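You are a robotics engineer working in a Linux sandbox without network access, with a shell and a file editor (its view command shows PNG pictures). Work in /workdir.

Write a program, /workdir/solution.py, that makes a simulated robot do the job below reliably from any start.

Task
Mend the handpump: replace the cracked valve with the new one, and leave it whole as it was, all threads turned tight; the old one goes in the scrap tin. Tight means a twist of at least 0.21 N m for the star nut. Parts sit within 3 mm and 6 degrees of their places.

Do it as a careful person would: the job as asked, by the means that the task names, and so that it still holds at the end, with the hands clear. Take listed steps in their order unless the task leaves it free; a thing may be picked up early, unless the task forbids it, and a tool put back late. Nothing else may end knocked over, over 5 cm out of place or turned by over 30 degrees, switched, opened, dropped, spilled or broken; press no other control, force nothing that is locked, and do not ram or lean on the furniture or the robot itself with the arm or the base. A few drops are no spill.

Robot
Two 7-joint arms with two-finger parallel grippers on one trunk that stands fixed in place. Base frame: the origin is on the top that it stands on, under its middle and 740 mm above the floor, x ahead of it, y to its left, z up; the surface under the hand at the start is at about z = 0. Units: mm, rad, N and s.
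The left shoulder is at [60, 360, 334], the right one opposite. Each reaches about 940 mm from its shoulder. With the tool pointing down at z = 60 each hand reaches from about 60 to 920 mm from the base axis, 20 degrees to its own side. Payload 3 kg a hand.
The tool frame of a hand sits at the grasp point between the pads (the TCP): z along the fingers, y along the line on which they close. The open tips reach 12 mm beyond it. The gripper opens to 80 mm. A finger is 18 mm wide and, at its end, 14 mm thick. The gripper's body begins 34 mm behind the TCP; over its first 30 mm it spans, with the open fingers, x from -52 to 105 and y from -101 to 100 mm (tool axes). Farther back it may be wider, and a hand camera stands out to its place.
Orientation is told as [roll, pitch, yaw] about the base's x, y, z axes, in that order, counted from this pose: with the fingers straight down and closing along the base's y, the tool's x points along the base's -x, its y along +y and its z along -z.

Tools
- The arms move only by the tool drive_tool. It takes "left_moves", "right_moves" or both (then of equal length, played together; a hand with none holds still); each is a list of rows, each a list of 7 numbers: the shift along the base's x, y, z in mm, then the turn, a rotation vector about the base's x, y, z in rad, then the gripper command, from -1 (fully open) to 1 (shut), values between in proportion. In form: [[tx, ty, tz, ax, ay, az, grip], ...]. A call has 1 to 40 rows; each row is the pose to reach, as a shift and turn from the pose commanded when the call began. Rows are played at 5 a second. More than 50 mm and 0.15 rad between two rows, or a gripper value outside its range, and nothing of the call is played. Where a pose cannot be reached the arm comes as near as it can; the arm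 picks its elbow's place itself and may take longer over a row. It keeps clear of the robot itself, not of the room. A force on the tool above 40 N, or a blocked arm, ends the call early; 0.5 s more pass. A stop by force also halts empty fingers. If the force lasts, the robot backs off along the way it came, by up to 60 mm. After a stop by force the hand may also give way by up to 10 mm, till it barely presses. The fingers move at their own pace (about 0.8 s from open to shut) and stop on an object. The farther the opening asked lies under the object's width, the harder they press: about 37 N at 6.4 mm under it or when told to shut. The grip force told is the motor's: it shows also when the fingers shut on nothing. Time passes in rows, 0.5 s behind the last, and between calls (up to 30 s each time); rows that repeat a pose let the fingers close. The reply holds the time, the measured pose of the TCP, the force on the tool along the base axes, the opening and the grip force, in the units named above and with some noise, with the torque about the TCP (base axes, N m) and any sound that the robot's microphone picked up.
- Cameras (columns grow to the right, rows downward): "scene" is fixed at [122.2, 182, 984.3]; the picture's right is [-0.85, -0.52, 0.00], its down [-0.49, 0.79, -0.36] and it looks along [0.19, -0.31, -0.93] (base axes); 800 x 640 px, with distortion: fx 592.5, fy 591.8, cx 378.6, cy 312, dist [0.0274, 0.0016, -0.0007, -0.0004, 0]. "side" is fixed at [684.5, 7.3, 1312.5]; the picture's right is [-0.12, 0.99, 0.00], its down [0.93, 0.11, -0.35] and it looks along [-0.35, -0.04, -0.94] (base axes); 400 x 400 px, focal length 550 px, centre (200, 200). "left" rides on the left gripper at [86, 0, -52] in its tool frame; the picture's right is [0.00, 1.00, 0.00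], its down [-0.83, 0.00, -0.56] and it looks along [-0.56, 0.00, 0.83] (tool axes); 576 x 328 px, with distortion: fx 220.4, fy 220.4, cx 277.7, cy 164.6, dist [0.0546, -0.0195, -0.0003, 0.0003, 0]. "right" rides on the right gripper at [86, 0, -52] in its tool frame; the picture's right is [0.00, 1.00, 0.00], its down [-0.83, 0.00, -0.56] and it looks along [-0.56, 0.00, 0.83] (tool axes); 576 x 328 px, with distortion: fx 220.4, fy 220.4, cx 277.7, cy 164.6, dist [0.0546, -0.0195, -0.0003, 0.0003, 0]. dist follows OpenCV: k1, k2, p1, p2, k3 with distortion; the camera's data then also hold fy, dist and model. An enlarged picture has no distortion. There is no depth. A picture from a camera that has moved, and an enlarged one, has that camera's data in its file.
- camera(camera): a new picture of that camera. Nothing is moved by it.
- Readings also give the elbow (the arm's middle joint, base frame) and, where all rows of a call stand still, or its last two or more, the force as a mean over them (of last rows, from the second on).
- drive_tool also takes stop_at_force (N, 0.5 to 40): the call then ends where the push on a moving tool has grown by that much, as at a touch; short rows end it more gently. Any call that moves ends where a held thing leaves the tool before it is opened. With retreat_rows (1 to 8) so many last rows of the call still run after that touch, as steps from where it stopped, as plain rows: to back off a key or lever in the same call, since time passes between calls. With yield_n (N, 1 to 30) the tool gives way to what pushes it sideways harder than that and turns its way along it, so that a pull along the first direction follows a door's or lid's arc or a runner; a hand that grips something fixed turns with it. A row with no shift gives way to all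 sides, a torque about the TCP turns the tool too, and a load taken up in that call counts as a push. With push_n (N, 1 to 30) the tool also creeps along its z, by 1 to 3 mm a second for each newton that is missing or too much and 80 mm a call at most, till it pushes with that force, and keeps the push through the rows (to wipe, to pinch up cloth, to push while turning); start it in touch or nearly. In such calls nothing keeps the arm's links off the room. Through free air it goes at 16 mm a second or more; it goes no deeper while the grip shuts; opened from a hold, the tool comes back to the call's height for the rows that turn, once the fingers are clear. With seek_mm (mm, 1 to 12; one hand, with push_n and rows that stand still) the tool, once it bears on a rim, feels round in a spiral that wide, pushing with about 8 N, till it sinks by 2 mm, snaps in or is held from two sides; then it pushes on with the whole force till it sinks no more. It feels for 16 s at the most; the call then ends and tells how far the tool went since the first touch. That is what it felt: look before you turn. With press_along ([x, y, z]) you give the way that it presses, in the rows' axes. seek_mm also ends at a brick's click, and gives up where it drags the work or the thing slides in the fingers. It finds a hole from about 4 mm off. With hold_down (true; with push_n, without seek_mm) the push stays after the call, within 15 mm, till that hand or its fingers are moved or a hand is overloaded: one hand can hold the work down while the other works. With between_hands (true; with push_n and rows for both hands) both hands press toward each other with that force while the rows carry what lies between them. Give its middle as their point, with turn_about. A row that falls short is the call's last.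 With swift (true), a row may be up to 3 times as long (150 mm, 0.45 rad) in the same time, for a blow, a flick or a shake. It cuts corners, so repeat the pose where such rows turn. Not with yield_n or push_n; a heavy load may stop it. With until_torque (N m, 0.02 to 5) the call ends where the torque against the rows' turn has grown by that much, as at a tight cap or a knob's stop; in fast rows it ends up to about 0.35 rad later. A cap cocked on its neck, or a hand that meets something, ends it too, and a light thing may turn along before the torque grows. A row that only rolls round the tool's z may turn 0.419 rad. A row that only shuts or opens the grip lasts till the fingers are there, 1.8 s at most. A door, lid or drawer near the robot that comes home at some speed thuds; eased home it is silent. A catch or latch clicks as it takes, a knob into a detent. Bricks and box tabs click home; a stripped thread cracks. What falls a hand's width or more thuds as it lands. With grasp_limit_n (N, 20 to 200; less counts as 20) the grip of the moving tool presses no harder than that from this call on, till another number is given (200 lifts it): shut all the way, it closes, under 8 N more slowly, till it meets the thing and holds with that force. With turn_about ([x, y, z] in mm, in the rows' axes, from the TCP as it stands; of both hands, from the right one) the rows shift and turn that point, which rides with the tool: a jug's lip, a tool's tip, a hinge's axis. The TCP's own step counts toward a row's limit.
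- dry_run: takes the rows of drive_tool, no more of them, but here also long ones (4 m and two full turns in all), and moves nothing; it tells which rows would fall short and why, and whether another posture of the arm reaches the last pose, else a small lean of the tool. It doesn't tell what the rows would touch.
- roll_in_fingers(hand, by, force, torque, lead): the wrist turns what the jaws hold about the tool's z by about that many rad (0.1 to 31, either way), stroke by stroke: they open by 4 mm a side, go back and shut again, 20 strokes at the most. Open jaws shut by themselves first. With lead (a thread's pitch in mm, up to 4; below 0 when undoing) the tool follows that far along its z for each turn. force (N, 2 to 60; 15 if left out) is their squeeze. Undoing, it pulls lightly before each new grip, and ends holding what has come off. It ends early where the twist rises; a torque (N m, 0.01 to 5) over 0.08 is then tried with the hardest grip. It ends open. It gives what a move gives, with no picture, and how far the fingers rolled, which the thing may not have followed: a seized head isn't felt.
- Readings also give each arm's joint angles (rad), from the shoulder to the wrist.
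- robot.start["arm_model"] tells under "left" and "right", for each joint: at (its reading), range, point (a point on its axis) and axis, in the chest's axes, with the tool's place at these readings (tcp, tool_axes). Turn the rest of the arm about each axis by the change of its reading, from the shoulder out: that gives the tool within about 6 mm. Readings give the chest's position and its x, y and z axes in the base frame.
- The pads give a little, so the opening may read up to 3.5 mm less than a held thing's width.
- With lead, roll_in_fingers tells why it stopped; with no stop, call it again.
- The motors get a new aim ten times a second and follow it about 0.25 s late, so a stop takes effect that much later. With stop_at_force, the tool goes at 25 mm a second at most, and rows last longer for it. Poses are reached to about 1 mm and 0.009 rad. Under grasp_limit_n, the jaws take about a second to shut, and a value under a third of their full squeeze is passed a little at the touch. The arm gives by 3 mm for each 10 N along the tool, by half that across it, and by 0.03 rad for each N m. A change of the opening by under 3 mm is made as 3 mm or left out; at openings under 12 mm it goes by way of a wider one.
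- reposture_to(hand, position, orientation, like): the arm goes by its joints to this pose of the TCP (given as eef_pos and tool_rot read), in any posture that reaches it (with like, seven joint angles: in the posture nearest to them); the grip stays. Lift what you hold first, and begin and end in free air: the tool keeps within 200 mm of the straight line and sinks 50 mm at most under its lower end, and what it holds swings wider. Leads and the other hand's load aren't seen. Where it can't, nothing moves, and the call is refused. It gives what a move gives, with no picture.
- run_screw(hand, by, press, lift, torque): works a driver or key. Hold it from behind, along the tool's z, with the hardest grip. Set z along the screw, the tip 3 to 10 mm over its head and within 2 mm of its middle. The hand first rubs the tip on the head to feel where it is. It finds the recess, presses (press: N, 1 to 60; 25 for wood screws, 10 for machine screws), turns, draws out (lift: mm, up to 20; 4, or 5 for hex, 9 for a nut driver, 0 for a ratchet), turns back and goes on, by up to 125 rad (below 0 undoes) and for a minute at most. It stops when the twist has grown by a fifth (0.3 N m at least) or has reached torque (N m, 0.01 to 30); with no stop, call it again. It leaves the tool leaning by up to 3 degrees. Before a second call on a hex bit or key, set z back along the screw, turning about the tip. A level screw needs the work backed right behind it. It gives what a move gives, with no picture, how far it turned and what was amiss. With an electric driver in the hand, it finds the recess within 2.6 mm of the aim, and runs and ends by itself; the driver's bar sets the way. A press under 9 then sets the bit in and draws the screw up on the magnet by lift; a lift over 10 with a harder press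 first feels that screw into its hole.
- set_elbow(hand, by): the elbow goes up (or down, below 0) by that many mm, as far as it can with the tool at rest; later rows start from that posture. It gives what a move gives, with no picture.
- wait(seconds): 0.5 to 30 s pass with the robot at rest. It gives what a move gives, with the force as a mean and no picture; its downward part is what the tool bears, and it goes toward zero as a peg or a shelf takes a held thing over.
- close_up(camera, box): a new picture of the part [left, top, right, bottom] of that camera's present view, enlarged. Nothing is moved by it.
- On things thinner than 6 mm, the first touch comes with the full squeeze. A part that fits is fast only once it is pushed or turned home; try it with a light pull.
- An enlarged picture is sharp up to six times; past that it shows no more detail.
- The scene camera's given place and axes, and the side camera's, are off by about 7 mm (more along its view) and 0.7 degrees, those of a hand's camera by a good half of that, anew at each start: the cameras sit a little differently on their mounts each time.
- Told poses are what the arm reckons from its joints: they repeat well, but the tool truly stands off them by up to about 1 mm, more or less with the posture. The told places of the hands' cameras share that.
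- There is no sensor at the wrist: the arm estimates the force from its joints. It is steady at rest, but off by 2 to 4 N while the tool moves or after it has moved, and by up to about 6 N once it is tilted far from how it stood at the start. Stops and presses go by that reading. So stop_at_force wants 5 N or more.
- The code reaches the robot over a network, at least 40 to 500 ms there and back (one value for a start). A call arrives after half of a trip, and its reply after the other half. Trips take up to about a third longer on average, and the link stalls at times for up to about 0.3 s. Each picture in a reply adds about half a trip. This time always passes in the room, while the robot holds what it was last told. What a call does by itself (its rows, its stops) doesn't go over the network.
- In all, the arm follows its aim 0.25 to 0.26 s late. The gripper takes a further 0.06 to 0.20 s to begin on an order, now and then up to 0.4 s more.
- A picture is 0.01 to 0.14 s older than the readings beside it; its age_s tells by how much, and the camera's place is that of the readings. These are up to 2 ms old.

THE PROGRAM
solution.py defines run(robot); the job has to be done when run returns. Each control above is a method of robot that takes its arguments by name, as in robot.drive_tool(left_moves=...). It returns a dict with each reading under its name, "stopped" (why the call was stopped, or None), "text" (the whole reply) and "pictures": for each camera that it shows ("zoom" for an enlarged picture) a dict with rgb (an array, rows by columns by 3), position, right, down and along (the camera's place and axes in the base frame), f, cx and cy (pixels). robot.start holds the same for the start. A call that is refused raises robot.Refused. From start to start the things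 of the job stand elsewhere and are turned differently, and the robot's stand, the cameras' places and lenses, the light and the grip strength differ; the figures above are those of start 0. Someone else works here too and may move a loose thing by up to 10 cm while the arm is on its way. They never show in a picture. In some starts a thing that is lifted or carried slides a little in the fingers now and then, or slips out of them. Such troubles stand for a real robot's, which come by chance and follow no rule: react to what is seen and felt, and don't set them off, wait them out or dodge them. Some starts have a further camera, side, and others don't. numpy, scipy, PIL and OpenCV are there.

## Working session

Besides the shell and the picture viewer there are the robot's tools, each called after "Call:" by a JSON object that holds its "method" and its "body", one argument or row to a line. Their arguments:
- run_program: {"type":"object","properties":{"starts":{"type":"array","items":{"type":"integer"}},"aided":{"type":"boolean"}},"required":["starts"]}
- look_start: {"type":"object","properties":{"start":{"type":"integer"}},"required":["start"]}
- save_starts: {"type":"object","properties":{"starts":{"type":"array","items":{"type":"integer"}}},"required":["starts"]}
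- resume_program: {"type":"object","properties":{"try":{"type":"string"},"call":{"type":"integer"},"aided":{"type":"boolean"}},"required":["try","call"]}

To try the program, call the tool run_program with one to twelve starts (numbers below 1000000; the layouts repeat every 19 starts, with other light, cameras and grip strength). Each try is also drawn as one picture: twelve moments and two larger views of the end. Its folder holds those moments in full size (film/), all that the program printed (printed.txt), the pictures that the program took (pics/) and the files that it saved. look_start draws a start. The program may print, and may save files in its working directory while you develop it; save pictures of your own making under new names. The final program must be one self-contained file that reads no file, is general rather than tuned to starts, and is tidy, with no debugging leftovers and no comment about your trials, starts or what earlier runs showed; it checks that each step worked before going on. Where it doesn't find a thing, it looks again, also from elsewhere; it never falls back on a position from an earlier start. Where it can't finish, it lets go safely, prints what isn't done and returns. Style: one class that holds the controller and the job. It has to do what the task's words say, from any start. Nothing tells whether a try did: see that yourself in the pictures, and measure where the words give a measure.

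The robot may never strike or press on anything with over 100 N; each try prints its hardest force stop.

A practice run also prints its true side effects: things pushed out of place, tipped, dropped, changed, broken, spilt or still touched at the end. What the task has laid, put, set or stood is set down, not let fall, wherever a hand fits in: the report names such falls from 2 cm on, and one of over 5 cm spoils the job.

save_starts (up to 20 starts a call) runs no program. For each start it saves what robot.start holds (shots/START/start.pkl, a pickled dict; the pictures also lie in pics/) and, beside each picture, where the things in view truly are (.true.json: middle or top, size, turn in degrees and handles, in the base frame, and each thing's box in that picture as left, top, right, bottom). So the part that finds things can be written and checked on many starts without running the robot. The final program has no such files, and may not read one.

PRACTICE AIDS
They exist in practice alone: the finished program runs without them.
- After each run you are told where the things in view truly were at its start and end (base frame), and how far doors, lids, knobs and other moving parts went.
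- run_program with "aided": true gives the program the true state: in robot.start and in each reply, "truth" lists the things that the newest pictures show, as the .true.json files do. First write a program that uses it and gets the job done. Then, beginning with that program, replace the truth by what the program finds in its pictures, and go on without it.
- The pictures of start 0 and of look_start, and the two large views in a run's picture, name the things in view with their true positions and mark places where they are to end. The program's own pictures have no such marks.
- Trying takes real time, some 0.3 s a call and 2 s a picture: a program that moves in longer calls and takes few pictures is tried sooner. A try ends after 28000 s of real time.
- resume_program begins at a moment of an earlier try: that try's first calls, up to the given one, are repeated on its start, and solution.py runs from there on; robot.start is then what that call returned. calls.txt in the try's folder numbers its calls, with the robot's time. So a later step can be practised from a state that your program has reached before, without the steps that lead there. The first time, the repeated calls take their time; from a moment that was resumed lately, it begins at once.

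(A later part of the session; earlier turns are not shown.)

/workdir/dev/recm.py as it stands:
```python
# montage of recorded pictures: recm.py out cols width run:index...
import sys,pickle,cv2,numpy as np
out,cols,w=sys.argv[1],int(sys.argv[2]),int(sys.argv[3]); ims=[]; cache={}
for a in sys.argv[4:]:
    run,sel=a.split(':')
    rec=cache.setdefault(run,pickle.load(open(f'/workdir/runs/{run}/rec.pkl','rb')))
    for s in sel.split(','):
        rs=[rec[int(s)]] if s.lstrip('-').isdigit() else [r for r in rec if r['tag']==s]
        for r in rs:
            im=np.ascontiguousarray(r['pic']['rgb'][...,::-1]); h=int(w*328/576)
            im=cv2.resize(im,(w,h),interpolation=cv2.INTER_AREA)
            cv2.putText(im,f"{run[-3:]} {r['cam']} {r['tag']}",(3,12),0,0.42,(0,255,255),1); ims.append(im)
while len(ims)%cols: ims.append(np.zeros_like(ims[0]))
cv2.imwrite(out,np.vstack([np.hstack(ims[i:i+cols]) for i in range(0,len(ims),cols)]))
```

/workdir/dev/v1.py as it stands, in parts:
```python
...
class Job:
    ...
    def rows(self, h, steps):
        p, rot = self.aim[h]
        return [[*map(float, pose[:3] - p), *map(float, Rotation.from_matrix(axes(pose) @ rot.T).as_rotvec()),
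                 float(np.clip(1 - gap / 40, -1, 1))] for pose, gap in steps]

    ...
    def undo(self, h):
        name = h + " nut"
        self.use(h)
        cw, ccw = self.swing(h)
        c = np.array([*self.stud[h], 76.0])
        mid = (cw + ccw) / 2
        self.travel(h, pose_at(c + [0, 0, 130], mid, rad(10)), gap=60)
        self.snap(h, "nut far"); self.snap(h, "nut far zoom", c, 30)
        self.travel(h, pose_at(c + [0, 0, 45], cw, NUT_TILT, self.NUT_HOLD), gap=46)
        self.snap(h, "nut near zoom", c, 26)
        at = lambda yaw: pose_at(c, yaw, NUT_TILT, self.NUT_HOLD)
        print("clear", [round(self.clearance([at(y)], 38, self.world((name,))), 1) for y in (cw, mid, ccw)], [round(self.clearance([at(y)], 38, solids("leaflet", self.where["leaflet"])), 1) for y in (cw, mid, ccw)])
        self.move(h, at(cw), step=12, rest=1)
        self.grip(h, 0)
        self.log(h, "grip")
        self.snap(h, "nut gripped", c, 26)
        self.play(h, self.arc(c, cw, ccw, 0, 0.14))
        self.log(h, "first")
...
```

View /workdir/pics/a.png

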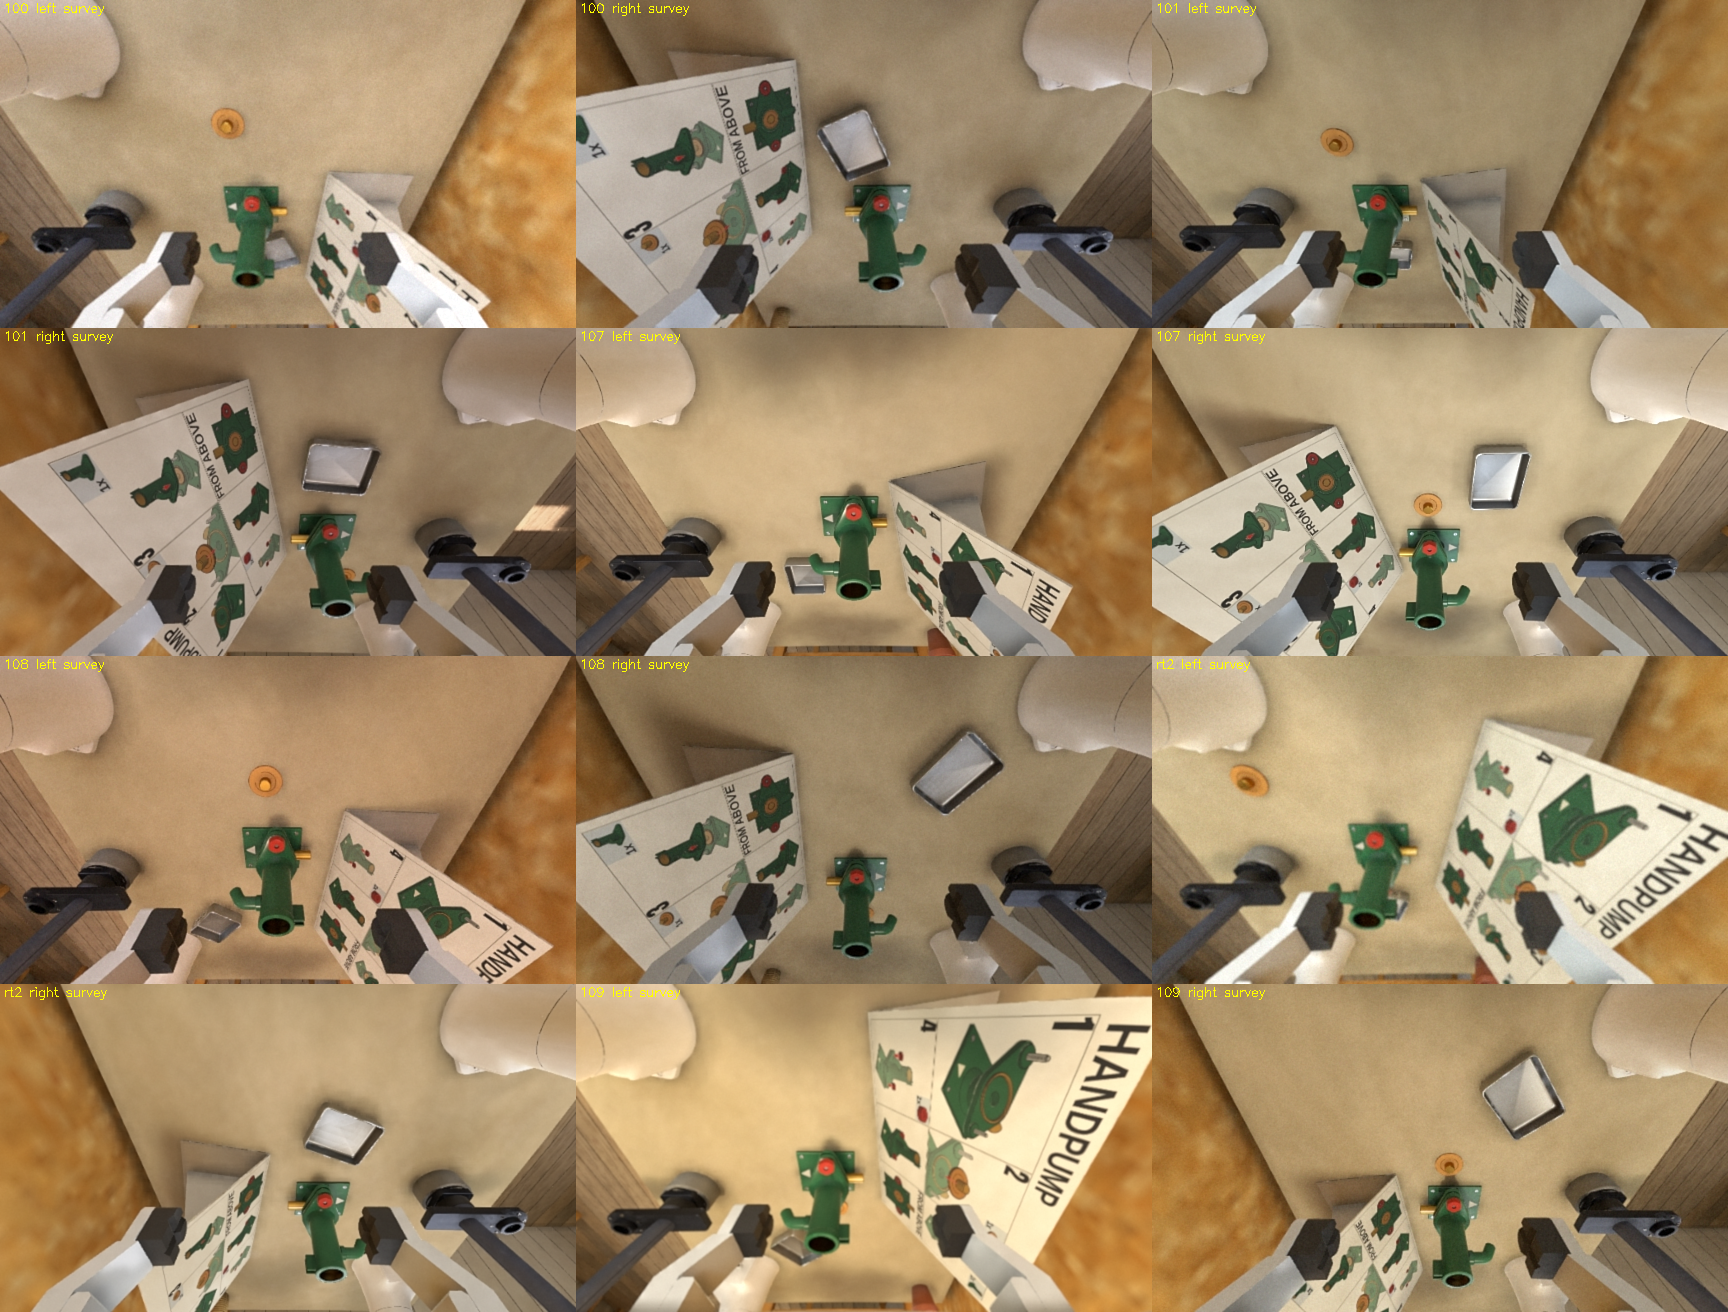

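```bash
cd /workdir && python3 dev/recm.py pics/a.png 4 460 013_start100:5,6,7,8,9,10,18,19,21,22,23,25,26,28,30,31,33,34,36,37,39,44,47,50
```

```text
(no output)
```

View /workdir/pics/a.png

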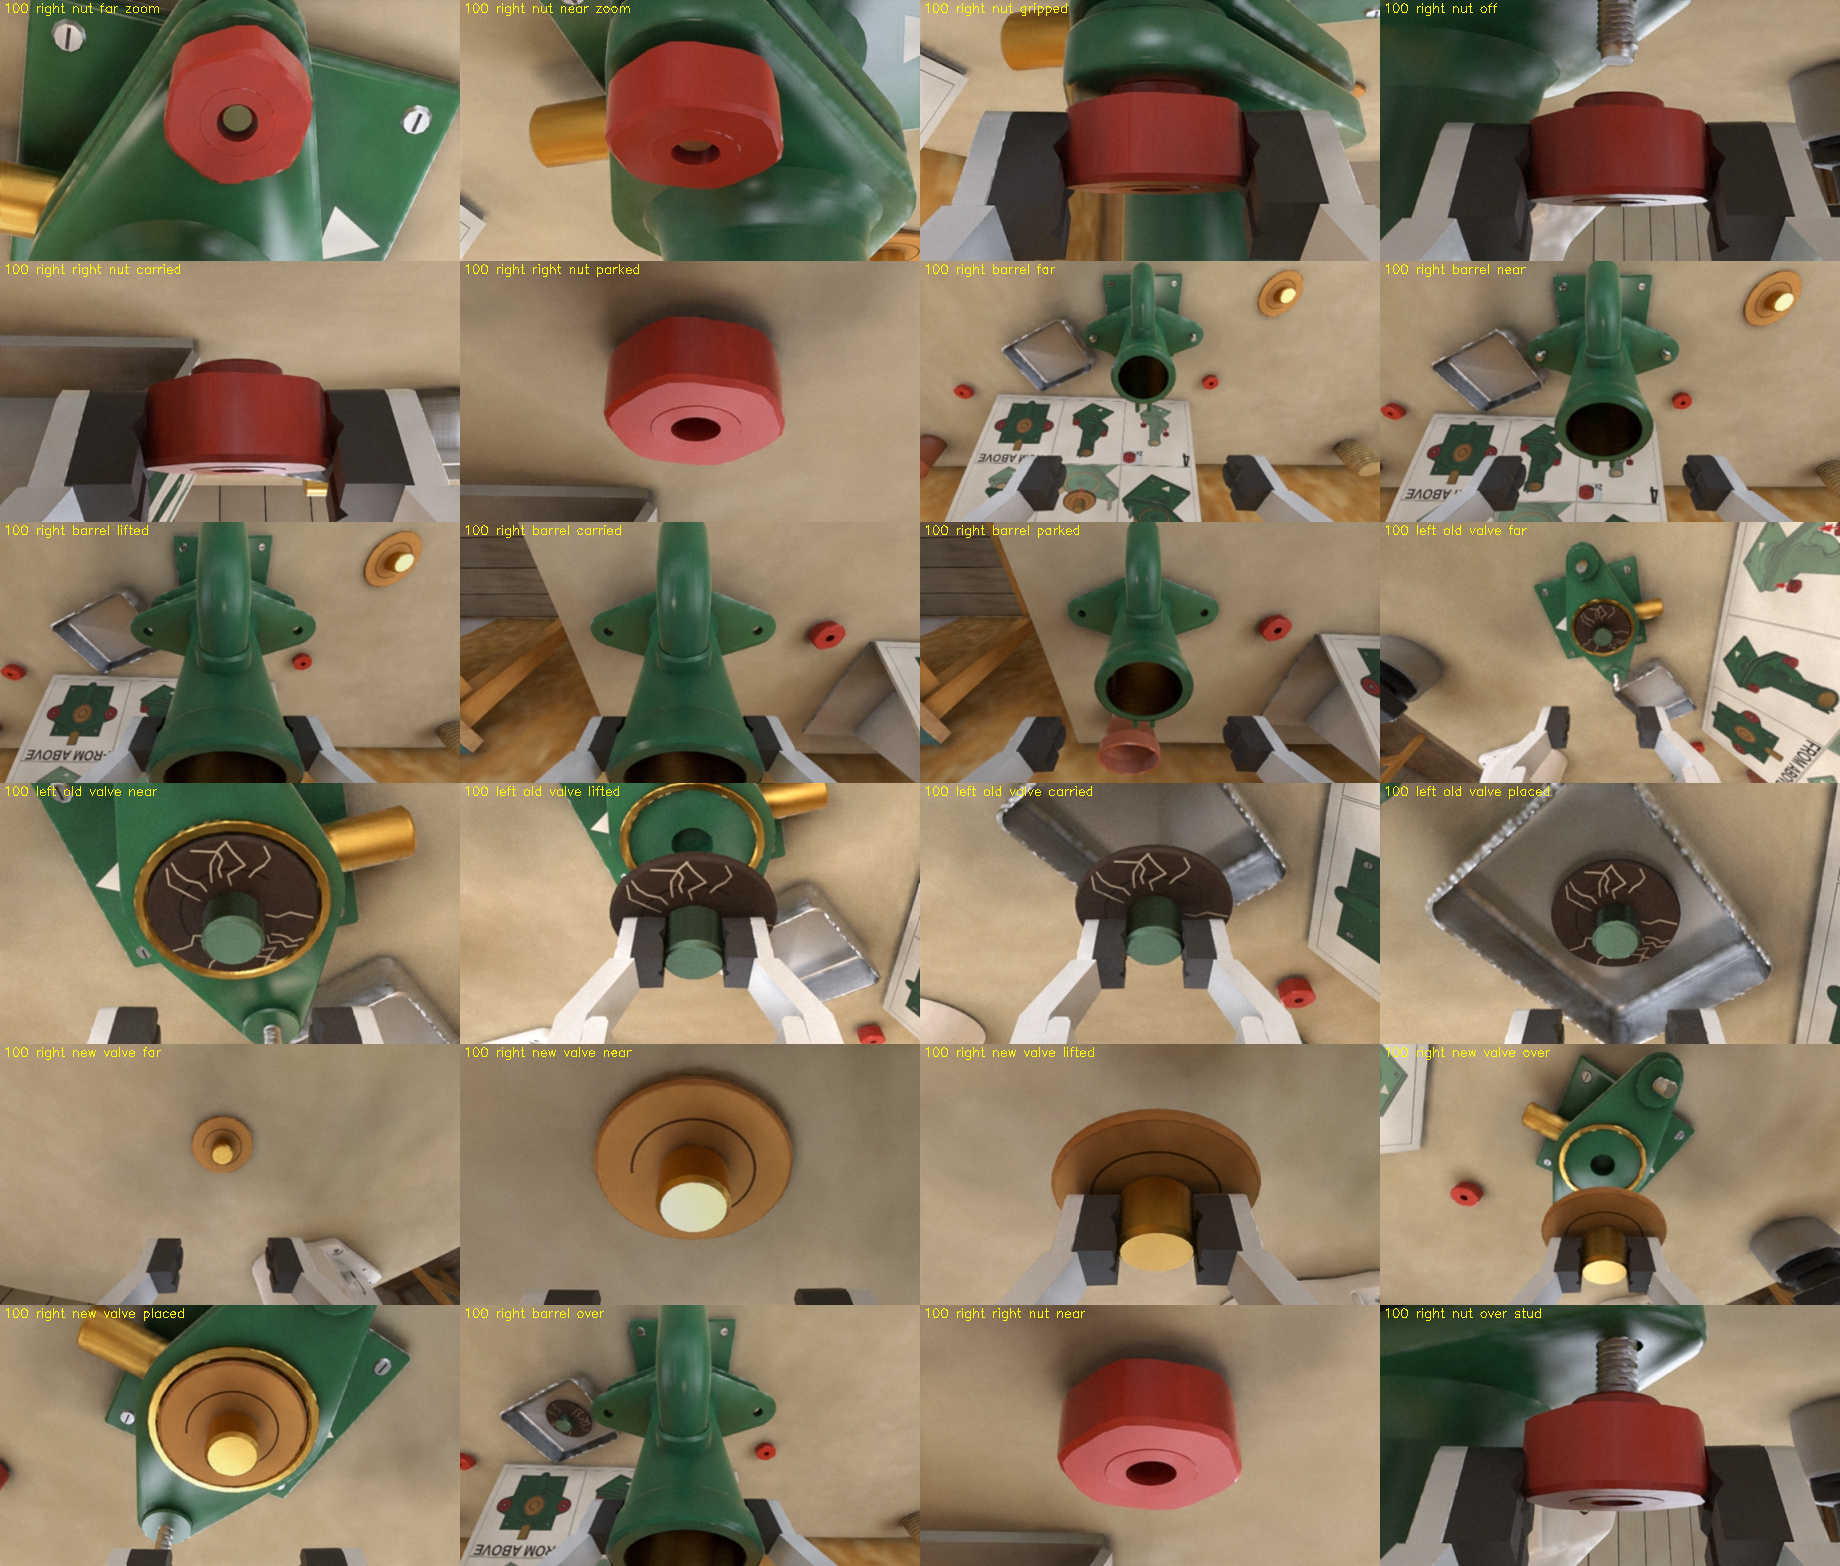

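```bash
cd /workdir && for n in 100 101 102 103 104 105 106 107 109 111; do echo -n "$n "; grep -E "(right|left) (grip|first|undo 37|STOP) \[" runs/013_start$n/printed.txt | sed -E 's/^ *[0-9.]+ ([rl])[a-z]* ([a-zA-Z]+).* J (\[[^]]*\]).*/\1\2\3/; s/, / /g' | tr '\n' ' '; echo; done; grep dry: runs/013_start105/printed.txt | cut -c1-150 | awk 'NR%8==1'; python3 -c "
import pickle
s=pickle.load(open('shots/5/start.pkl','rb'))
m=s['arm_model']['right']
print(m if not isinstance(m,dict) else {k:v for k,v in m.items()})"
```

```text
100 rgrip[1.2 0.2 -0.2 2.6 2.0 0.2 -2.3] rfirst[1.1 0.2 -0.4 2.6 1.0 0.6 -2.5] rundo[0.8 0.1 -0.1 2.6 0.9 0.6 -2.4] lgrip[0.9 0.2 -0.1 2.6 0.9 0.6 -2.5] lfirst[0.9 0.2 0.0 2.6 2.0 0.2 -2.4] lundo[0.7 0.1 0.3 2.6 2.0 0.1 -2.4] 
101 rgrip[1.5 0.1 -0.4 2.7 2.2 0.2 -2.4] rfirst[1.3 0.1 -0.5 2.7 1.1 0.5 -2.5] rundo[1.5 0.1 -0.7 2.8 1.1 0.6 -2.5] lgrip[1.2 0.1 -0.3 2.7 1.1 0.5 -2.5] lfirst[1.2 0.1 -0.2 2.7 2.2 0.2 -2.5] lundo[1.0 0.1 0.1 2.7 2.2 0.1 -2.4] 
102 rgrip[1.0 0.2 -0.2 2.7 1.8 0.3 -2.3] rfirst[0.9 0.2 -0.3 2.6 0.9 0.7 -2.6] rundo[0.7 0.2 -0.2 2.6 0.8 0.7 -2.5] lgrip[0.7 0.3 0.0 2.4 0.8 0.6 -2.3] lfirst[0.8 0.3 0.1 2.5 1.8 0.1 -2.1] 
103 rgrip[0.9 0.3 0.2 2.4 1.9 0.0 -2.2] rfirst[0.8 0.3 0.1 2.4 0.9 0.5 -2.2] rundo[0.9 0.3 0.0 2.4 0.9 0.6 -2.3] lgrip[0.9 0.1 -0.4 2.8 0.9 0.6 -2.6] lfirst[1.0 0.0 -0.3 2.8 1.9 0.3 -2.5] lundo[0.3 -0.0 0.4 2.9 1.9 0.3 -2.4] 
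104 rgrip[0.9 0.2 -0.1 2.6 1.8 0.2 -2.2] rfirst[0.9 0.2 -0.2 2.5 0.9 0.6 -2.5] rundo[0.6 0.2 0.0 2.5 0.8 0.6 -2.4] lgrip[0.8 0.2 -0.2 2.5 0.9 0.6 -2.5] lfirst[0.9 0.2 -0.1 2.6 1.8 0.2 -2.2] lundo[0.6 0.2 0.2 2.6 1.7 0.2 -2.1] 
105 rgrip[1.3 0.2 -0.2 2.6 2.2 0.1 -2.4] rfirst[1.1 0.2 -0.2 2.6 1.1 0.5 -2.4] rundo[1.3 0.1 -0.4 2.6 1.1 0.6 -2.4] lgrip[1.4 0.0 -0.7 2.8 1.0 0.5 -2.6] lfirst[1.5 0.0 -0.6 2.8 2.2 0.2 -2.6] lundo[0.5 0.0 0.4 2.8 2.2 0.2 -2.5] lSTOP[0.6 0.3 0.5 2.3 -0.3 0.6 -0.0] 
106 rgrip[-0.2 0.6 1.1 2.5 1.4 -0.3 -2.0] rfirst[0.1 0.3 0.6 2.5 0.6 0.5 -2.2] rSTOP[-0.0 0.4 0.9 2.6 1.2 -0.0 -1.9] 
107 rgrip[0.8 0.3 0.2 2.5 1.7 0.1 -2.1] rfirst[0.7 0.3 0.1 2.4 0.8 0.6 -2.3] rundo[0.6 0.3 0.1 2.4 0.8 0.6 -2.3] lgrip[0.9 0.2 -0.3 2.6 0.9 0.7 -2.6] lfirst[0.9 0.2 -0.2 2.7 1.8 0.3 -2.3] lundo[0.7 0.1 0.0 2.7 1.7 0.2 -2.3] 
109 rgrip[0.9 0.2 0.1 2.5 2.0 0.1 -2.3] rfirst[0.8 0.2 0.1 2.5 0.9 0.5 -2.4] rundo[0.9 0.2 -0.1 2.5 0.9 0.6 -2.4] lgrip[1.1 0.1 -0.4 2.7 1.0 0.6 -2.6] lfirst[1.1 0.1 -0.3 2.7 2.0 0.2 -2.4] lundo[0.6 0.1 0.3 2.8 1.9 0.2 -2.4] 
111 rgrip[1.1 0.2 -0.1 2.6 2.0 0.2 -2.4] rfirst[1.0 0.2 -0.2 2.6 1.0 0.6 -2.5] rundo[0.5 0.1 0.2 2.7 0.9 0.6 -2.4] lgrip[0.9 0.2 -0.2 2.6 1.0 0.6 -2.5] lfirst[1.0 0.2 -0.1 2.6 2.0 0.2 -2.4] lundo[0.7 0.1 0.3 2.7 2.0 0.1 -2.3] 
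  dry: [ 4.8000e+02  3.8254e+02  1.7440e+01 -1.5700e+00  4.4000e-01] left hand would fall short: row 2, 3, 4, 5 (row 2: joint 6, 7 at its end (1 is at
  dry: [ 4.6000e+02  4.0254e+02  1.7440e+01 -1.5700e+00  4.4000e-01] left hand would fall short: row 2, 3, 4 (row 2: joint 6, 7 at its end (1 is at th
  dry: [ 4.8000e+02  4.0254e+02  1.7440e+01 -1.5700e+00  4.4000e-01] left hand would fall short: row 2, 3, 4, 5 (row 2: joint 6, 7 at its end (1 is at
  dry: [ 4.7873e+02  4.2220e+02  1.7440e+01 -1.0500e+00  4.4000e-01] left hand would fall short: row 3, 4 (row 3: joint 6, 7 at its end (1 is at the s
  dry: [ 5.0000e+02  4.0254e+02  1.7440e+01 -1.5700e+00  4.4000e-01] left hand would fall short: row 2, 3, 4, 5 (row 2: joint 6, 7 at its end (1 is at
  dry: [ 4.9873e+02  4.2220e+02  1.7440e+01 -1.0500e+00  4.4000e-01] left hand would fall short: row 3, 4 (row 3: joint 6, 7 at its end (1 is at the s
  dry: [ 4.4000e+02  4.4254e+02  1.7440e+01 -1.5700e+00  4.4000e-01] left hand would fall short: row 2, 3, 4, 5 (row 2: joint 6, 7 at its end (1 is at
  dry: [420.   422.54  17.44  -1.57   0.44] left hand would fall short: row 2, 3, 4, 5 (row 2: joint 6, 7 at its end (1 is at the shoulder); short by 
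{'at': [0.1302, 0.20525, 0.09966, 1.87047, -0.02409, 1.06727, 0.23928], 'range': [[-2.86234, 2.86234], [-1.72788, 1.72788], [-2.86234, 2.86234], [0.10472, 3.03687], [-2.86234, 2.86234], [-0.57596, 3.12414], [-3.64774, 2.07694]], 'point': [[60.0, -360.0, 0.0], [60.0, -360.0, 0.0], [123.9, -351.6, 309.4], [202.5, -333.1, 292.7], [568.4, -245.9, 179.5], [568.4, -245.9, 179.5], [653.8, -225.1, 72.5]], 'axis': [[0.0, 0.0, 1.0], [-0.1298, 0.9915, 0.0], [0.2021, 0.0265, 0.979], [-0.2258, 0.974, 0.0203], [0.8509, 0.2073, -0.4828], [-0.2372, 0.9715, -0.0008], [-0.0002, -0.0009, -1.0]], 'slides': [False, False, False, False, False, False, False], 'tcp': [653.8, -225.2, -27.5], 'tool_axes': [[-1.0, -0.0002, 0.0002], [-0.0002, 1.0, -0.0009], [-0.0002, -0.0009, -1.0]]}
```

```bash
cd /workdir/dev && cat > geo.py <<'E'
import cv2
import numpy as np
from scipy.spatial import ConvexHull
from scipy.spatial.transform import Rotation

rad = np.radians


def turn(yaw, tilt=0.0):
    c, s, ct, st = np.cos(yaw), np.sin(yaw), np.cos(tilt), np.sin(tilt)
    return np.array([[c * ct, -s, -c * st], [s * ct, c, -s * st], [st, 0, ct]])


def frame(point, rot=np.eye(3)):
    out = np.eye(4)
    out[:3, :3], out[:3, 3] = rot, point[:3]
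    return out


def put(at, points):
    return np.asarray(points, float) @ at[:3, :3].T + at[:3, 3]


def nudge(at, delta):
    return frame(at[:3, 3] + delta[:3], cv2.Rodrigues(np.asarray(delta[3:], float))[0] @ at[:3, :3])


def ring(radius, z, x=0.0, y=0.0, n=24):
    a = np.arange(n) * 2 * np.pi / n
    return np.stack([x + radius * np.cos(a), y + radius * np.sin(a), np.full(n, float(z))], 1)


def hoop(radius, x, z, lean):
    return ring(radius, 0, n=12) @ turn(0, -rad(lean)).T + [x, 0, z]


def corners(low, high):
    return np.array([[x, y, z] for x in (low[0], high[0]) for y in (low[1], high[1]) for z in (low[2], high[2])], float)


def lens(wide, tip, z):
    p = np.vstack([ring(wide, z), ring(tip, z, y=72), ring(tip, z, y=-72)])
    return p


def solid(*points):
    points = np.vstack(points)
    return points, np.unique(ConvexHull(points).equations.round(4), axis=0)


def hexagon(r0, r1, z, a=11):
    t = rad((np.arange(6)[:, None] * 60 + [-a, 0, a]).ravel())
    r = np.tile([r1, r0, r1], 6)
    return np.stack([r * np.cos(t), r * np.sin(t), np.full(18, float(z))], 1)


def project(view, points):
    c = (points - view["eye"][:3, 3]) @ view["eye"][:3, :3]
    return c[..., :2] / np.maximum(c[..., 2:], 5) * view["f"] + view["centre"]


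def hidden(points, eye, at, solids):
    inverse = np.linalg.inv(at)
    points, eye = put(inverse, points), put(inverse, eye)
    out = np.zeros(len(points), bool)
    for _, planes in solids:
        a, b = points @ planes[:, :3].T + planes[:, 3] + 0.25, planes[:, :3] @ eye + planes[:, 3] + 0.25
        with np.errstate(divide="ignore", invalid="ignore"):
            t = a / (a - b)
        out |= (np.where(a > b, t, 0).max(1).clip(0) < np.where(a <= b, t, 1).min(1).clip(max=1))
    return out


def finger_solids(gap):
    return [solid(p * [1, s, 1]) for s in (1, -1) for p in (
        corners((-10, gap / 2 + 0.3, -11), (10, gap / 2 + 16, 13)),
        np.vstack([corners((-11, gap / 2 + 3, -11), (11, gap / 2 + 17, -10)), corners((-12, gap / 2 + 8, -45), (12, gap / 2 + 32, -28))]))]
E
cat > data.py <<'E'
import pickle,numpy as np,cv2
from geo import *
def view_of(r):
    pic=r['pic']; rgb=pic['rgb']; f=pic['f']
    if pic.get('dist') is not None and np.any(pic.get('dist')):
        K=np.array([[f,0,pic['cx']],[0,pic.get('fy',f),pic['cy']],[0,0,1]]); K2=K.copy(); K2[1,1]=f
        rgb=cv2.undistort(rgb,K,np.array(pic['dist'],float),None,K2)
    R=np.array([pic['right'],pic['down'],pic['along']],float).T
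    v=dict(rgb=rgb,told=frame(pic['position'],R),f=f,centre=np.array([pic['cx'],pic['cy']]),hand=r['cam'],tag=r['tag'],truth=r['truth'],gap=r['gap'],where=r['where'])
    v['eye']=v['told'].copy()
    if r['tool'] is not None: v['tool']=frame(*r['tool'])
    v['lab']=cv2.GaussianBlur(cv2.cvtColor(rgb.astype(np.float32)/255,cv2.COLOR_RGB2Lab),(0,0),0.8)
    return v
def load(run): return [view_of(r) for r in pickle.load(open(f'/workdir/runs/{run}/rec.pkl','rb'))]
E
python3 -c "
import pickle,numpy as np
r=pickle.load(open('../runs/013_start100/rec.pkl','rb'))
for i in (4,5,6):
  print({k:(v if k!='rgb' else v.shape) for k,v in r[i]['pic'].items()}); print(r[i]['tool'][0])
print(r[5]['truth'])
from data import *
V=load('013_start100')
for i in (4,5,6,20): print((np.linalg.inv(V[i]['tool'])@V[i]['told']).round(4)[:3].tolist())
"
```

```text
{'position': array([ 352. , -162.1,  242.6]), 'right': array([-0.9666, -0.256 ,  0.0029]), 'down': array([-0.1822,  0.6957,  0.6948]), 'along': array([-0.1799,  0.6711, -0.7192]), 'f': 220.4, 'cx': 277.7, 'cy': 164.6, 'fy': 220.4, 'dist': array([ 0.0546, -0.0195, -0.0003,  0.0003,  0.    ]), 'model': 'radial', 'age_s': 0.051, 'rgb': (328, 576, 3)}
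[327.4 -72.  205.5]
{'position': array([ 352.1, -162.3,  242.6]), 'right': array([-0.9667, -0.2556,  0.0025]), 'down': array([-0.182 ,  0.6951,  0.6955]), 'along': array([-0.1795,  0.6719, -0.7185]), 'f': 1012.2, 'cx': 295.8, 'cy': 427.7, 'age_s': 0.028, 'rgb': (326, 576, 3)}
[327.4 -72.  205.5]
{'position': array([ 301.2, -170.6,  137.6]), 'right': array([-0.9653,  0.2609, -0.0011]), 'down': array([0.1328, 0.4951, 0.8586]), 'along': array([ 0.2245,  0.8288, -0.5126]), 'f': 751.4, 'cx': 290.4, 'cy': 168.5, 'age_s': 0.029, 'rgb': (326, 576, 3)}
[327.1 -74.7 126.8]
[{'name': 'new valve', 'centre': [284.0, 216.0, 11.0], 'size': [64.0, 64.0, 21.0], 'yaw': -25.0, 'tilt': 0, 'foot_top_z': [0.0, 21.0]}, {'name': 'pump barrel', 'centre': [308.0, 0.0, 122.0], 'size': [178.0, 131.0, 135.0], 'yaw': -90.0, 'tilt': 0, 'foot_top_z': [54.0, 189.0]}, {'name': 'star nut', 'centre': [328.0, 72.0, 72.0], 'size': [31.0, 31.0, 16.0], 'yaw': -90.0, 'tilt': 0, 'foot_top_z': [64.0, 80.0]}, {'name': 'star nut', 'centre': [328.0, -72.0, 72.0], 'size': [31.0, 31.0, 16.0], 'yaw': -90.0, 'tilt': 0, 'foot_top_z': [64.0, 80.0]}, {'name': 'cracked valve', 'centre': [328.0, 0.0, 61.0], 'size': [64.0, 64.0, 21.0], 'yaw': -90.0, 'tilt': 0, 'foot_top_z': [50.0, 71.0]}, {'name': 'pump scrap', 'top': [379.0, -169.0, 4.0], 'size': [124.0, 94.0], 'yaw': -66.0}, {'name': 'scrap tin', 'centre': [379.0, -169.0, 15.0], 'size': [130.0, 100.0, 30.0], 'yaw': -66.0, 'tilt': 0, 'foot_top_z': [0.0, 30.0]}, {'name': 'leaflet', 'centre': [578.0, -112.0, 133.0], 'size': [420.0, 193.0, 265.0], 'yaw': -93.0, 'tilt': 0, 'foot_top_z': [0.0, 265.0]}, {'name': 'twine spool', 'centre': [648.0, 540.0, 36.0], 'size': [60.0, 60.0, 72.0], 'yaw': -90.0, 'tilt': 0, 'foot_top_z': [0.0, 72.0]}]
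[[-0.0018, -0.8258, -0.5639, 85.8254], [0.9999, -0.0007, -0.0021, -0.3821], [0.0014, -0.5639, 0.8258, -52.2823]]
[[-0.0021, -0.8253, -0.5647, 86.0412], [0.9999, -0.0007, -0.0027, -0.4271], [0.0018, -0.5647, 0.8252, -52.3193]]
[[-0.0015, -0.8284, -0.5602, 85.378], [0.9999, -0.0024, 0.001, -0.0106], [-0.0021, -0.5601, 0.8284, -51.912]]
[[-0.0004, -0.8272, -0.5619, 86.3956], [1.0, 0.0001, -0.0009, 1.0], [0.0008, -0.5619, 0.8272, -52.2729]]
```

```bash
cd /workdir/dev && cat > cal.py <<'E'
import sys,pickle,json
from geo import *
from data import *
from scipy.optimize import least_squares
D0=dict(n_r0=16.0,n_r1=15.8,n_z0=3.0,n_z1=15.3,n_ch=0.7,n_col=8.5,n_hole=4.3,n_top=16.,
 v_r=32.,v_t=4.,v_k=11.,v_h=21.,
 b_w=45.,b_tip=17.,b_z0=1.5,b_z1=8.5,b_in=1.5,b_r=28.5,b_top=135.,b_bore=22.5,b_hole=5.,b_rim=28.5,
 s_r=11.,s_z=91.,s_x1=-55.,s_x2=-75.,s_z2=63.,s_xm=-69.,s_zm=85.,
 p_x0=-72.,p_x1=54.,p_y=60.,p_z=6.,f_z0=40.,f_z1=49.,f_w=45.,f_tip=17.,r_in=33.5,r_out=37.,r_z=54.,i_r=9.,i_z=23.,i_x=80.,t_x=65.,t_y=50.,t_z=30.)
def models(d):
    g=type('d',(),d)
    M={}
    M['nut']=([np.vstack([hexagon(g.n_r0,g.n_r1,g.n_z0),hexagon(g.n_r0,g.n_r1,g.n_z1),hexagon(g.n_r0-g.n_ch,g.n_r1-g.n_ch,g.n_top)]),np.vstack([ring(g.n_col,0),ring(g.n_col,g.n_z0+1)])],
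              [hexagon(g.n_r0-g.n_ch,g.n_r1-g.n_ch,g.n_top),ring(g.n_hole,g.n_top)])
    M['valve']=([np.vstack([ring(g.v_r,0,n=36),ring(g.v_r,g.v_t,n=36)]),np.vstack([ring(g.v_k,g.v_t),ring(g.v_k,g.v_h)])],[ring(g.v_k,g.v_h)])
    M['barrel']=([np.vstack([lens(g.b_w,g.b_tip,g.b_z0),lens(g.b_w,g.b_tip,g.b_z1),lens(g.b_w-g.b_in,g.b_tip-g.b_in,0),lens(g.b_w-g.b_in,g.b_tip-g.b_in,10)]),
                  np.vstack([ring(g.b_r,5,n=36),ring(g.b_rim,g.b_top,n=36)]),
                  np.vstack([hoop(g.s_r,-20,g.s_z,90),hoop(g.s_r,g.s_x1,g.s_z,90)]),
                  np.vstack([hoop(g.s_r,g.s_x1,g.s_z,90),hoop(g.s_r,g.s_xm,g.s_zm,45),hoop(g.s_r,g.s_x2,g.s_z2,0)]),
                  corners((20,-9,101),(45,9,135))],
                 [ring(g.b_bore,g.b_top,n=36),ring(g.b_hole,10,y=72),ring(g.b_hole,10,y=-72)])
    M['base']=([corners((g.p_x0,-g.p_y,0),(g.p_x1,g.p_y,g.p_z)),np.vstack([ring(30,3),ring(30,42)]),np.vstack([lens(g.f_w,g.f_tip,g.f_z0),lens(g.f_w,g.f_tip,g.f_z1)]),
                np.vstack([hoop(g.i_r,25,g.i_z,90),hoop(g.i_r,g.i_x,g.i_z,90)]),np.vstack([ring(4,50,y=72),ring(3.5,77,y=72)]),np.vstack([ring(4,50,y=-72),ring(3.5,77,y=-72)])],
               [ring(g.r_out,g.r_z-1,n=36)])
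    return M
def flat(m): return np.vstack(m[0]+m[1])
def samples(m,at,view,blockers,step=7):
    """index pairs + fractions of visible edge samples"""
    P=flat(m); uv=project(view,put(at,P)); k=0; I=[]
    for j,s in enumerate(m[0]+m[1]):
        idx=cv2.convexHull(uv[k:k+len(s)].astype(np.float32),returnPoints=False).ravel() if j<len(m[0]) else np.arange(len(s))
        idx=idx+k; k+=len(s); I.append(np.stack([idx,np.roll(idx,-1)],1))
    I=np.vstack(I); L=np.linalg.norm(uv[I[:,1]]-uv[I[:,0]],axis=1).clip(1e-6,1500); cum=np.cumsum(L)
    s=np.arange(step/2,cum[-1],step); e=np.searchsorted(cum,s); t=1-(cum[e]-s)/L[e]; I=I[e]
    X=P[I[:,0]]*(1-t[:,None])+P[I[:,1]]*t[:,None]; W=put(at,X); u=project(view,W)
    d=uv[I[:,1]]-uv[I[:,0]]; d/=np.linalg.norm(d,axis=1,keepdims=True)+1e-9
    h,w=view['rgb'].shape[:2]; ok=(u[:,0]>4)&(u[:,0]<w-5)&(u[:,1]>4)&(u[:,1]<h-5)
    for a,so in blockers: ok[ok]&=~hidden(W[ok],view['eye'][:3,3],a,so)
    return I[ok],t[ok],u[ok],d[ok]
def seek(view,u,d,reach):
    n=np.stack([-d[:,1],d[:,0]],1); r=int(np.ceil(reach))+2; s=np.arange(-r,r+1.0)
    g=(u[:,None,None]+s[None,:,None,None]*n[:,None,None]+np.array([-2,0,2.])[None,None,:,None]*d[:,None,None]).astype(np.float32)
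    prof=cv2.remap(view['lab'],g[...,0].reshape(len(u),-1),g[...,1].reshape(len(u),-1),cv2.INTER_LINEAR,borderMode=cv2.BORDER_REPLICATE).reshape(len(u),len(s),3,3).mean(2)
    e=np.linalg.norm((prof[:,2:]-prof[:,:-2])*[0.6,1,1],axis=2); s=s[1:-1]
    peak=(e[:,1:-1]>=e[:,:-2])&(e[:,1:-1]>=e[:,2:])
    k=(np.sqrt(e[:,1:-1])*peak*np.exp(-0.5*(s[1:-1]/reach)**2)).argmax(1)+1; i=np.arange(len(u))
    a,b,c=e[i,k-1],e[i,k],e[i,k+1]
    off=s[k]+np.clip(0.5*(a-c)/np.minimum(a-2*b+c,-1e-6),-0.5,0.5)
    return n,off,np.clip(b/6,0,1)*peak[i,k-1]
def draw(view,items,blockers,name=None):
    im=cv2.resize(view['rgb'][...,::-1],None,fx=2,fy=2,interpolation=cv2.INTER_CUBIC)
    for m,at in items:
        I,t,u,d=samples(m,at,view,blockers,3)
        for p in u: cv2.circle(im,(int((p[0]*2+0.5)*16),int((p[1]*2+0.5)*16)),14,(255,255,0),-1,cv2.LINE_AA,4)
    return im
def mounted(v,m): v['eye']=v['told']@nudge(np.eye(4),m); return v
def scene(v):
    """true things that stand still in this picture"""
    base=v['where'].get('base') if v['where'] else None
    out=[]
    return out
E
cat > c1.py <<'E'
from cal import *
# bundle: dims + mounts (+ free poses of loose things) over several runs
runs=['013_start100','013_start102','013_start103','013_start107','013_start109','013_start111']
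d=dict(D0)
try: d.update(json.load(open('dims.json')))
except Exception: pass
obs=[]; poses=[]; nm=0
for ri,run in enumerate(runs):
    V=load(run); b=[v for v in V if v['where']][0]['where']['base']; B=frame(b[:3]); T=lambda x,y,z,a=0:frame([b[0]+x,b[1]+y,z],turn(a))
    first=[i for i,v in enumerate(V) if v['tag']=='barrel gripped'][0]
    nv=[t for t in V[0]['truth']+V[1]['truth'] if t['name']=='new valve'][0]['centre']
    poses.append([frame([nv[0],nv[1],0]),[1,1,0,0,0,0]]); pv=len(poses)-1
    for i,v in enumerate(V):
        if v['hand'] not in('left','right'): continue
        mi=ri*2+(v['hand']=='left'); t=v['tag']; it=None
        nuts=[('nut',T(0,72,64,NY:=0)),('nut',T(0,-72,64,NY))]
        if t in('survey','nut far','nut far zoom','nut near zoom'):
            it=[('base',B),('barrel',T(0,0,54))]+([] if 0 else nuts[:1] if v['hand']=='left' and t!='survey' else nuts)
        elif t in('barrel far','barrel near') and i<first: it=[('base',B),('barrel',T(0,0,54))]
        elif t in('old valve far','old valve near'): it=[('base',B),('valve',T(0,0,50))]
        elif t in('new valve far','new valve near'): it=[('valve',pv)]
        if it: obs.append((v,mi,it))
keys=[k for k in d if k not in('t_x','t_y','t_z','b_top','v_h','n_top','v_r')]
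x=np.zeros(len(keys)+12*len(runs)+6*len(poses))
def unpack(x):
    dd=dict(d); dd.update({k:d[k]+x[i] for i,k in enumerate(keys)}); k=len(keys)
    return dd,x[k:k+12*len(runs)].reshape(-1,6)*[1,1,1,.005,.005,.005],[nudge(p,q*np.array(f)) for (p,f),q in zip(poses,x[k+12*len(runs):].reshape(-1,6))]
for it,mm in enumerate([7,5,4,3,2,1.5,1.2,1,1]):
    dd,mo,ps=unpack(x); M=models(dd); S={k:[solid(p) for p in m[0]] for k,m in M.items()}; rows=[]
    for v,mi,items in obs:
        mounted(v,mo[mi]); items2=[(k,ps[a] if isinstance(a,int) else a) for k,a in items]
        bl=[(a,S[k]) for k,a in items2]+[(v['tool'],finger_solids(v['gap']))]
        for (k,a),(_,a0) in zip(items2,items):
            I,t,u,dirs=samples(M[k],a,v,bl,9)
            if len(u)<3: continue
            sc=v['f']/np.linalg.norm(a[:3,3]-v['eye'][:3,3])
            n,off,w=seek(v,u,dirs,max(2,mm*sc)); rows.append((v,mi,k,a0,I,t[:,None],u+n*off[:,None],n,w/max(1,sc*0.25)))
    def res(x):
        dd,mo,ps=unpack(x); F={k:flat(m) for k,m in models(dd).items()}; out=[]; E=[nudge(np.eye(4),m) for m in mo]
        for v,mi,k,a,I,t,q,n,w in rows:
            v['eye']=v['told']@E[mi]
            out.append(w*((project(v,put(ps[a] if isinstance(a,int) else a,F[k][I[:,0]]*(1-t)+F[k][I[:,1]]*t))-q)*n).sum(1))
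        return np.concatenate(out+[x[:len(keys)]*(30 if it<3 else 0.5),x[len(keys):]*0.2])
    for _ in range(2):
        r=res(x); J=np.stack([(res(x+0.01*e)-r)/0.01 for e in np.eye(len(x))],1); dx=np.zeros(len(x))
        for _ in range(8):
            w=1/(1+((r+J@dx)/(0.7+0.2*mm))**2); w[-len(x):]=1
            dx=-np.linalg.solve(J.T@(J*w[:,None]),J.T@(w*r))
        x=x+dx
    print(it,len(r),np.median(abs(res(x))).round(3),flush=True)
dd,mo,ps=unpack(x); print({k:round(float(v),1) for k,v in dd.items()}); print((mo*[1,1,1,57.3,57.3,57.3]).round(2))
json.dump({k:float(v) for k,v in dd.items()},open('dims.json','w')); pickle.dump({r:mo[2*i:2*i+2] for i,r in enumerate(runs)},open('mounts.pkl','wb'))
M=models(dd); S={k:[solid(p) for p in m[0]] for k,m in M.items()}; ims=[]
for v,mi,items in obs:
    if mi>=2: break
    if (v['tag'],v['hand']) not in [('nut far','right'),('nut far zoom','right'),('nut near zoom','left'),('barrel near','right'),('old valve near','left'),('new valve near','right')]: continue
    mounted(v,mo[mi]); items=[(k,ps[a] if isinstance(a,int) else a) for k,a in items]
    fs=finger_solids(v['gap']); bl=[(a,S[k]) for k,a in items]+[(v['tool'],fs)]
    ims.append(cv2.resize(draw(v,[(M[k],a) for k,a in items]+[(([p for p,_ in fs],[]),v['tool'])],bl),(900,512),interpolation=cv2.INTER_AREA))
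cv2.imwrite('../pics/a.png',np.vstack([np.hstack(ims[i:i+2]) for i in range(0,6,2)]))
E
time python3 c1.py
```

```text
0 17571 1.499
1 17402 1.125
2 17368 1.015
3 17385 0.695
4 17481 0.618
5 17467 0.586
6 17436 0.545
7 17468 0.512
8 17427 0.499
{'n_r0': 13.8, 'n_r1': 15.3, 'n_z0': 3.2, 'n_z1': 15.5, 'n_ch': -0.0, 'n_col': 8.5, 'n_hole': 4.3, 'n_top': 16.0, 'v_r': 32.0, 'v_t': 3.0, 'v_k': 9.7, 'v_h': 21.0, 'b_w': 43.3, 'b_tip': 16.9, 'b_z0': 0.3, 'b_z1': 8.1, 'b_in': 1.1, 'b_r': 27.9, 'b_top': 135.0, 'b_bore': 22.4, 'b_hole': 4.1, 'b_rim': 28.1, 's_r': 10.9, 's_z': 92.1, 's_x1': -56.3, 's_x2': -75.6, 's_z2': 66.2, 's_xm': -67.0, 's_zm': 86.3, 'p_x0': -74.5, 'p_x1': 54.5, 'p_y': 58.8, 'p_z': 6.3, 'f_z0': 40.4, 'f_z1': 49.1, 'f_w': 43.2, 'f_tip': 16.9, 'r_in': 33.5, 'r_out': 37.1, 'r_z': 53.6, 'i_r': 10.8, 'i_z': 23.9, 'i_x': 80.7, 't_x': 65.0, 't_y': 50.0, 't_z': 30.0}
[[-2.900e-01 -5.700e-01  1.211e+01 -1.800e-01 -1.500e-01  3.300e-01]
 [-2.380e+00 -9.600e-01 -1.099e+01  4.800e-01  3.800e-01 -1.000e-01]
 [ 2.340e+00  1.186e+01  1.170e+00  3.640e+00  1.000e-02  5.200e-01]
 [ 1.020e+00  1.360e+00 -2.870e+00  4.300e-01  1.400e-01  2.300e-01]
 [-3.060e+00  8.400e-01  2.210e+00 -4.000e-02  1.200e-01 -1.200e-01]
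 [-9.500e-01 -1.340e+00 -3.520e+00  9.000e-02  6.000e-02 -2.800e-01]
 [ 7.300e-01 -4.000e-01 -9.800e-01 -7.000e-02  2.200e-01  6.000e-02]
 [-1.450e+00 -5.400e-01 -6.260e+00  7.000e-02  1.000e-02  2.700e-01]
 [ 2.700e-01 -8.000e-02  3.330e+00 -6.000e-02  2.200e-01  4.200e-01]
 [-3.800e-01  4.260e+00 -9.470e+00  2.200e-01  2.300e-01 -9.000e-02]
 [-2.120e+00  3.300e+00  9.000e-01  5.000e-02  6.000e-02 -3.000e-02]
 [ 2.440e+00 -1.450e+00 -3.250e+00  2.500e-01 -9.000e-02 -2.500e-01]]
real	0m24.478s
user	0m27.963s
sys	0m0.732s
```

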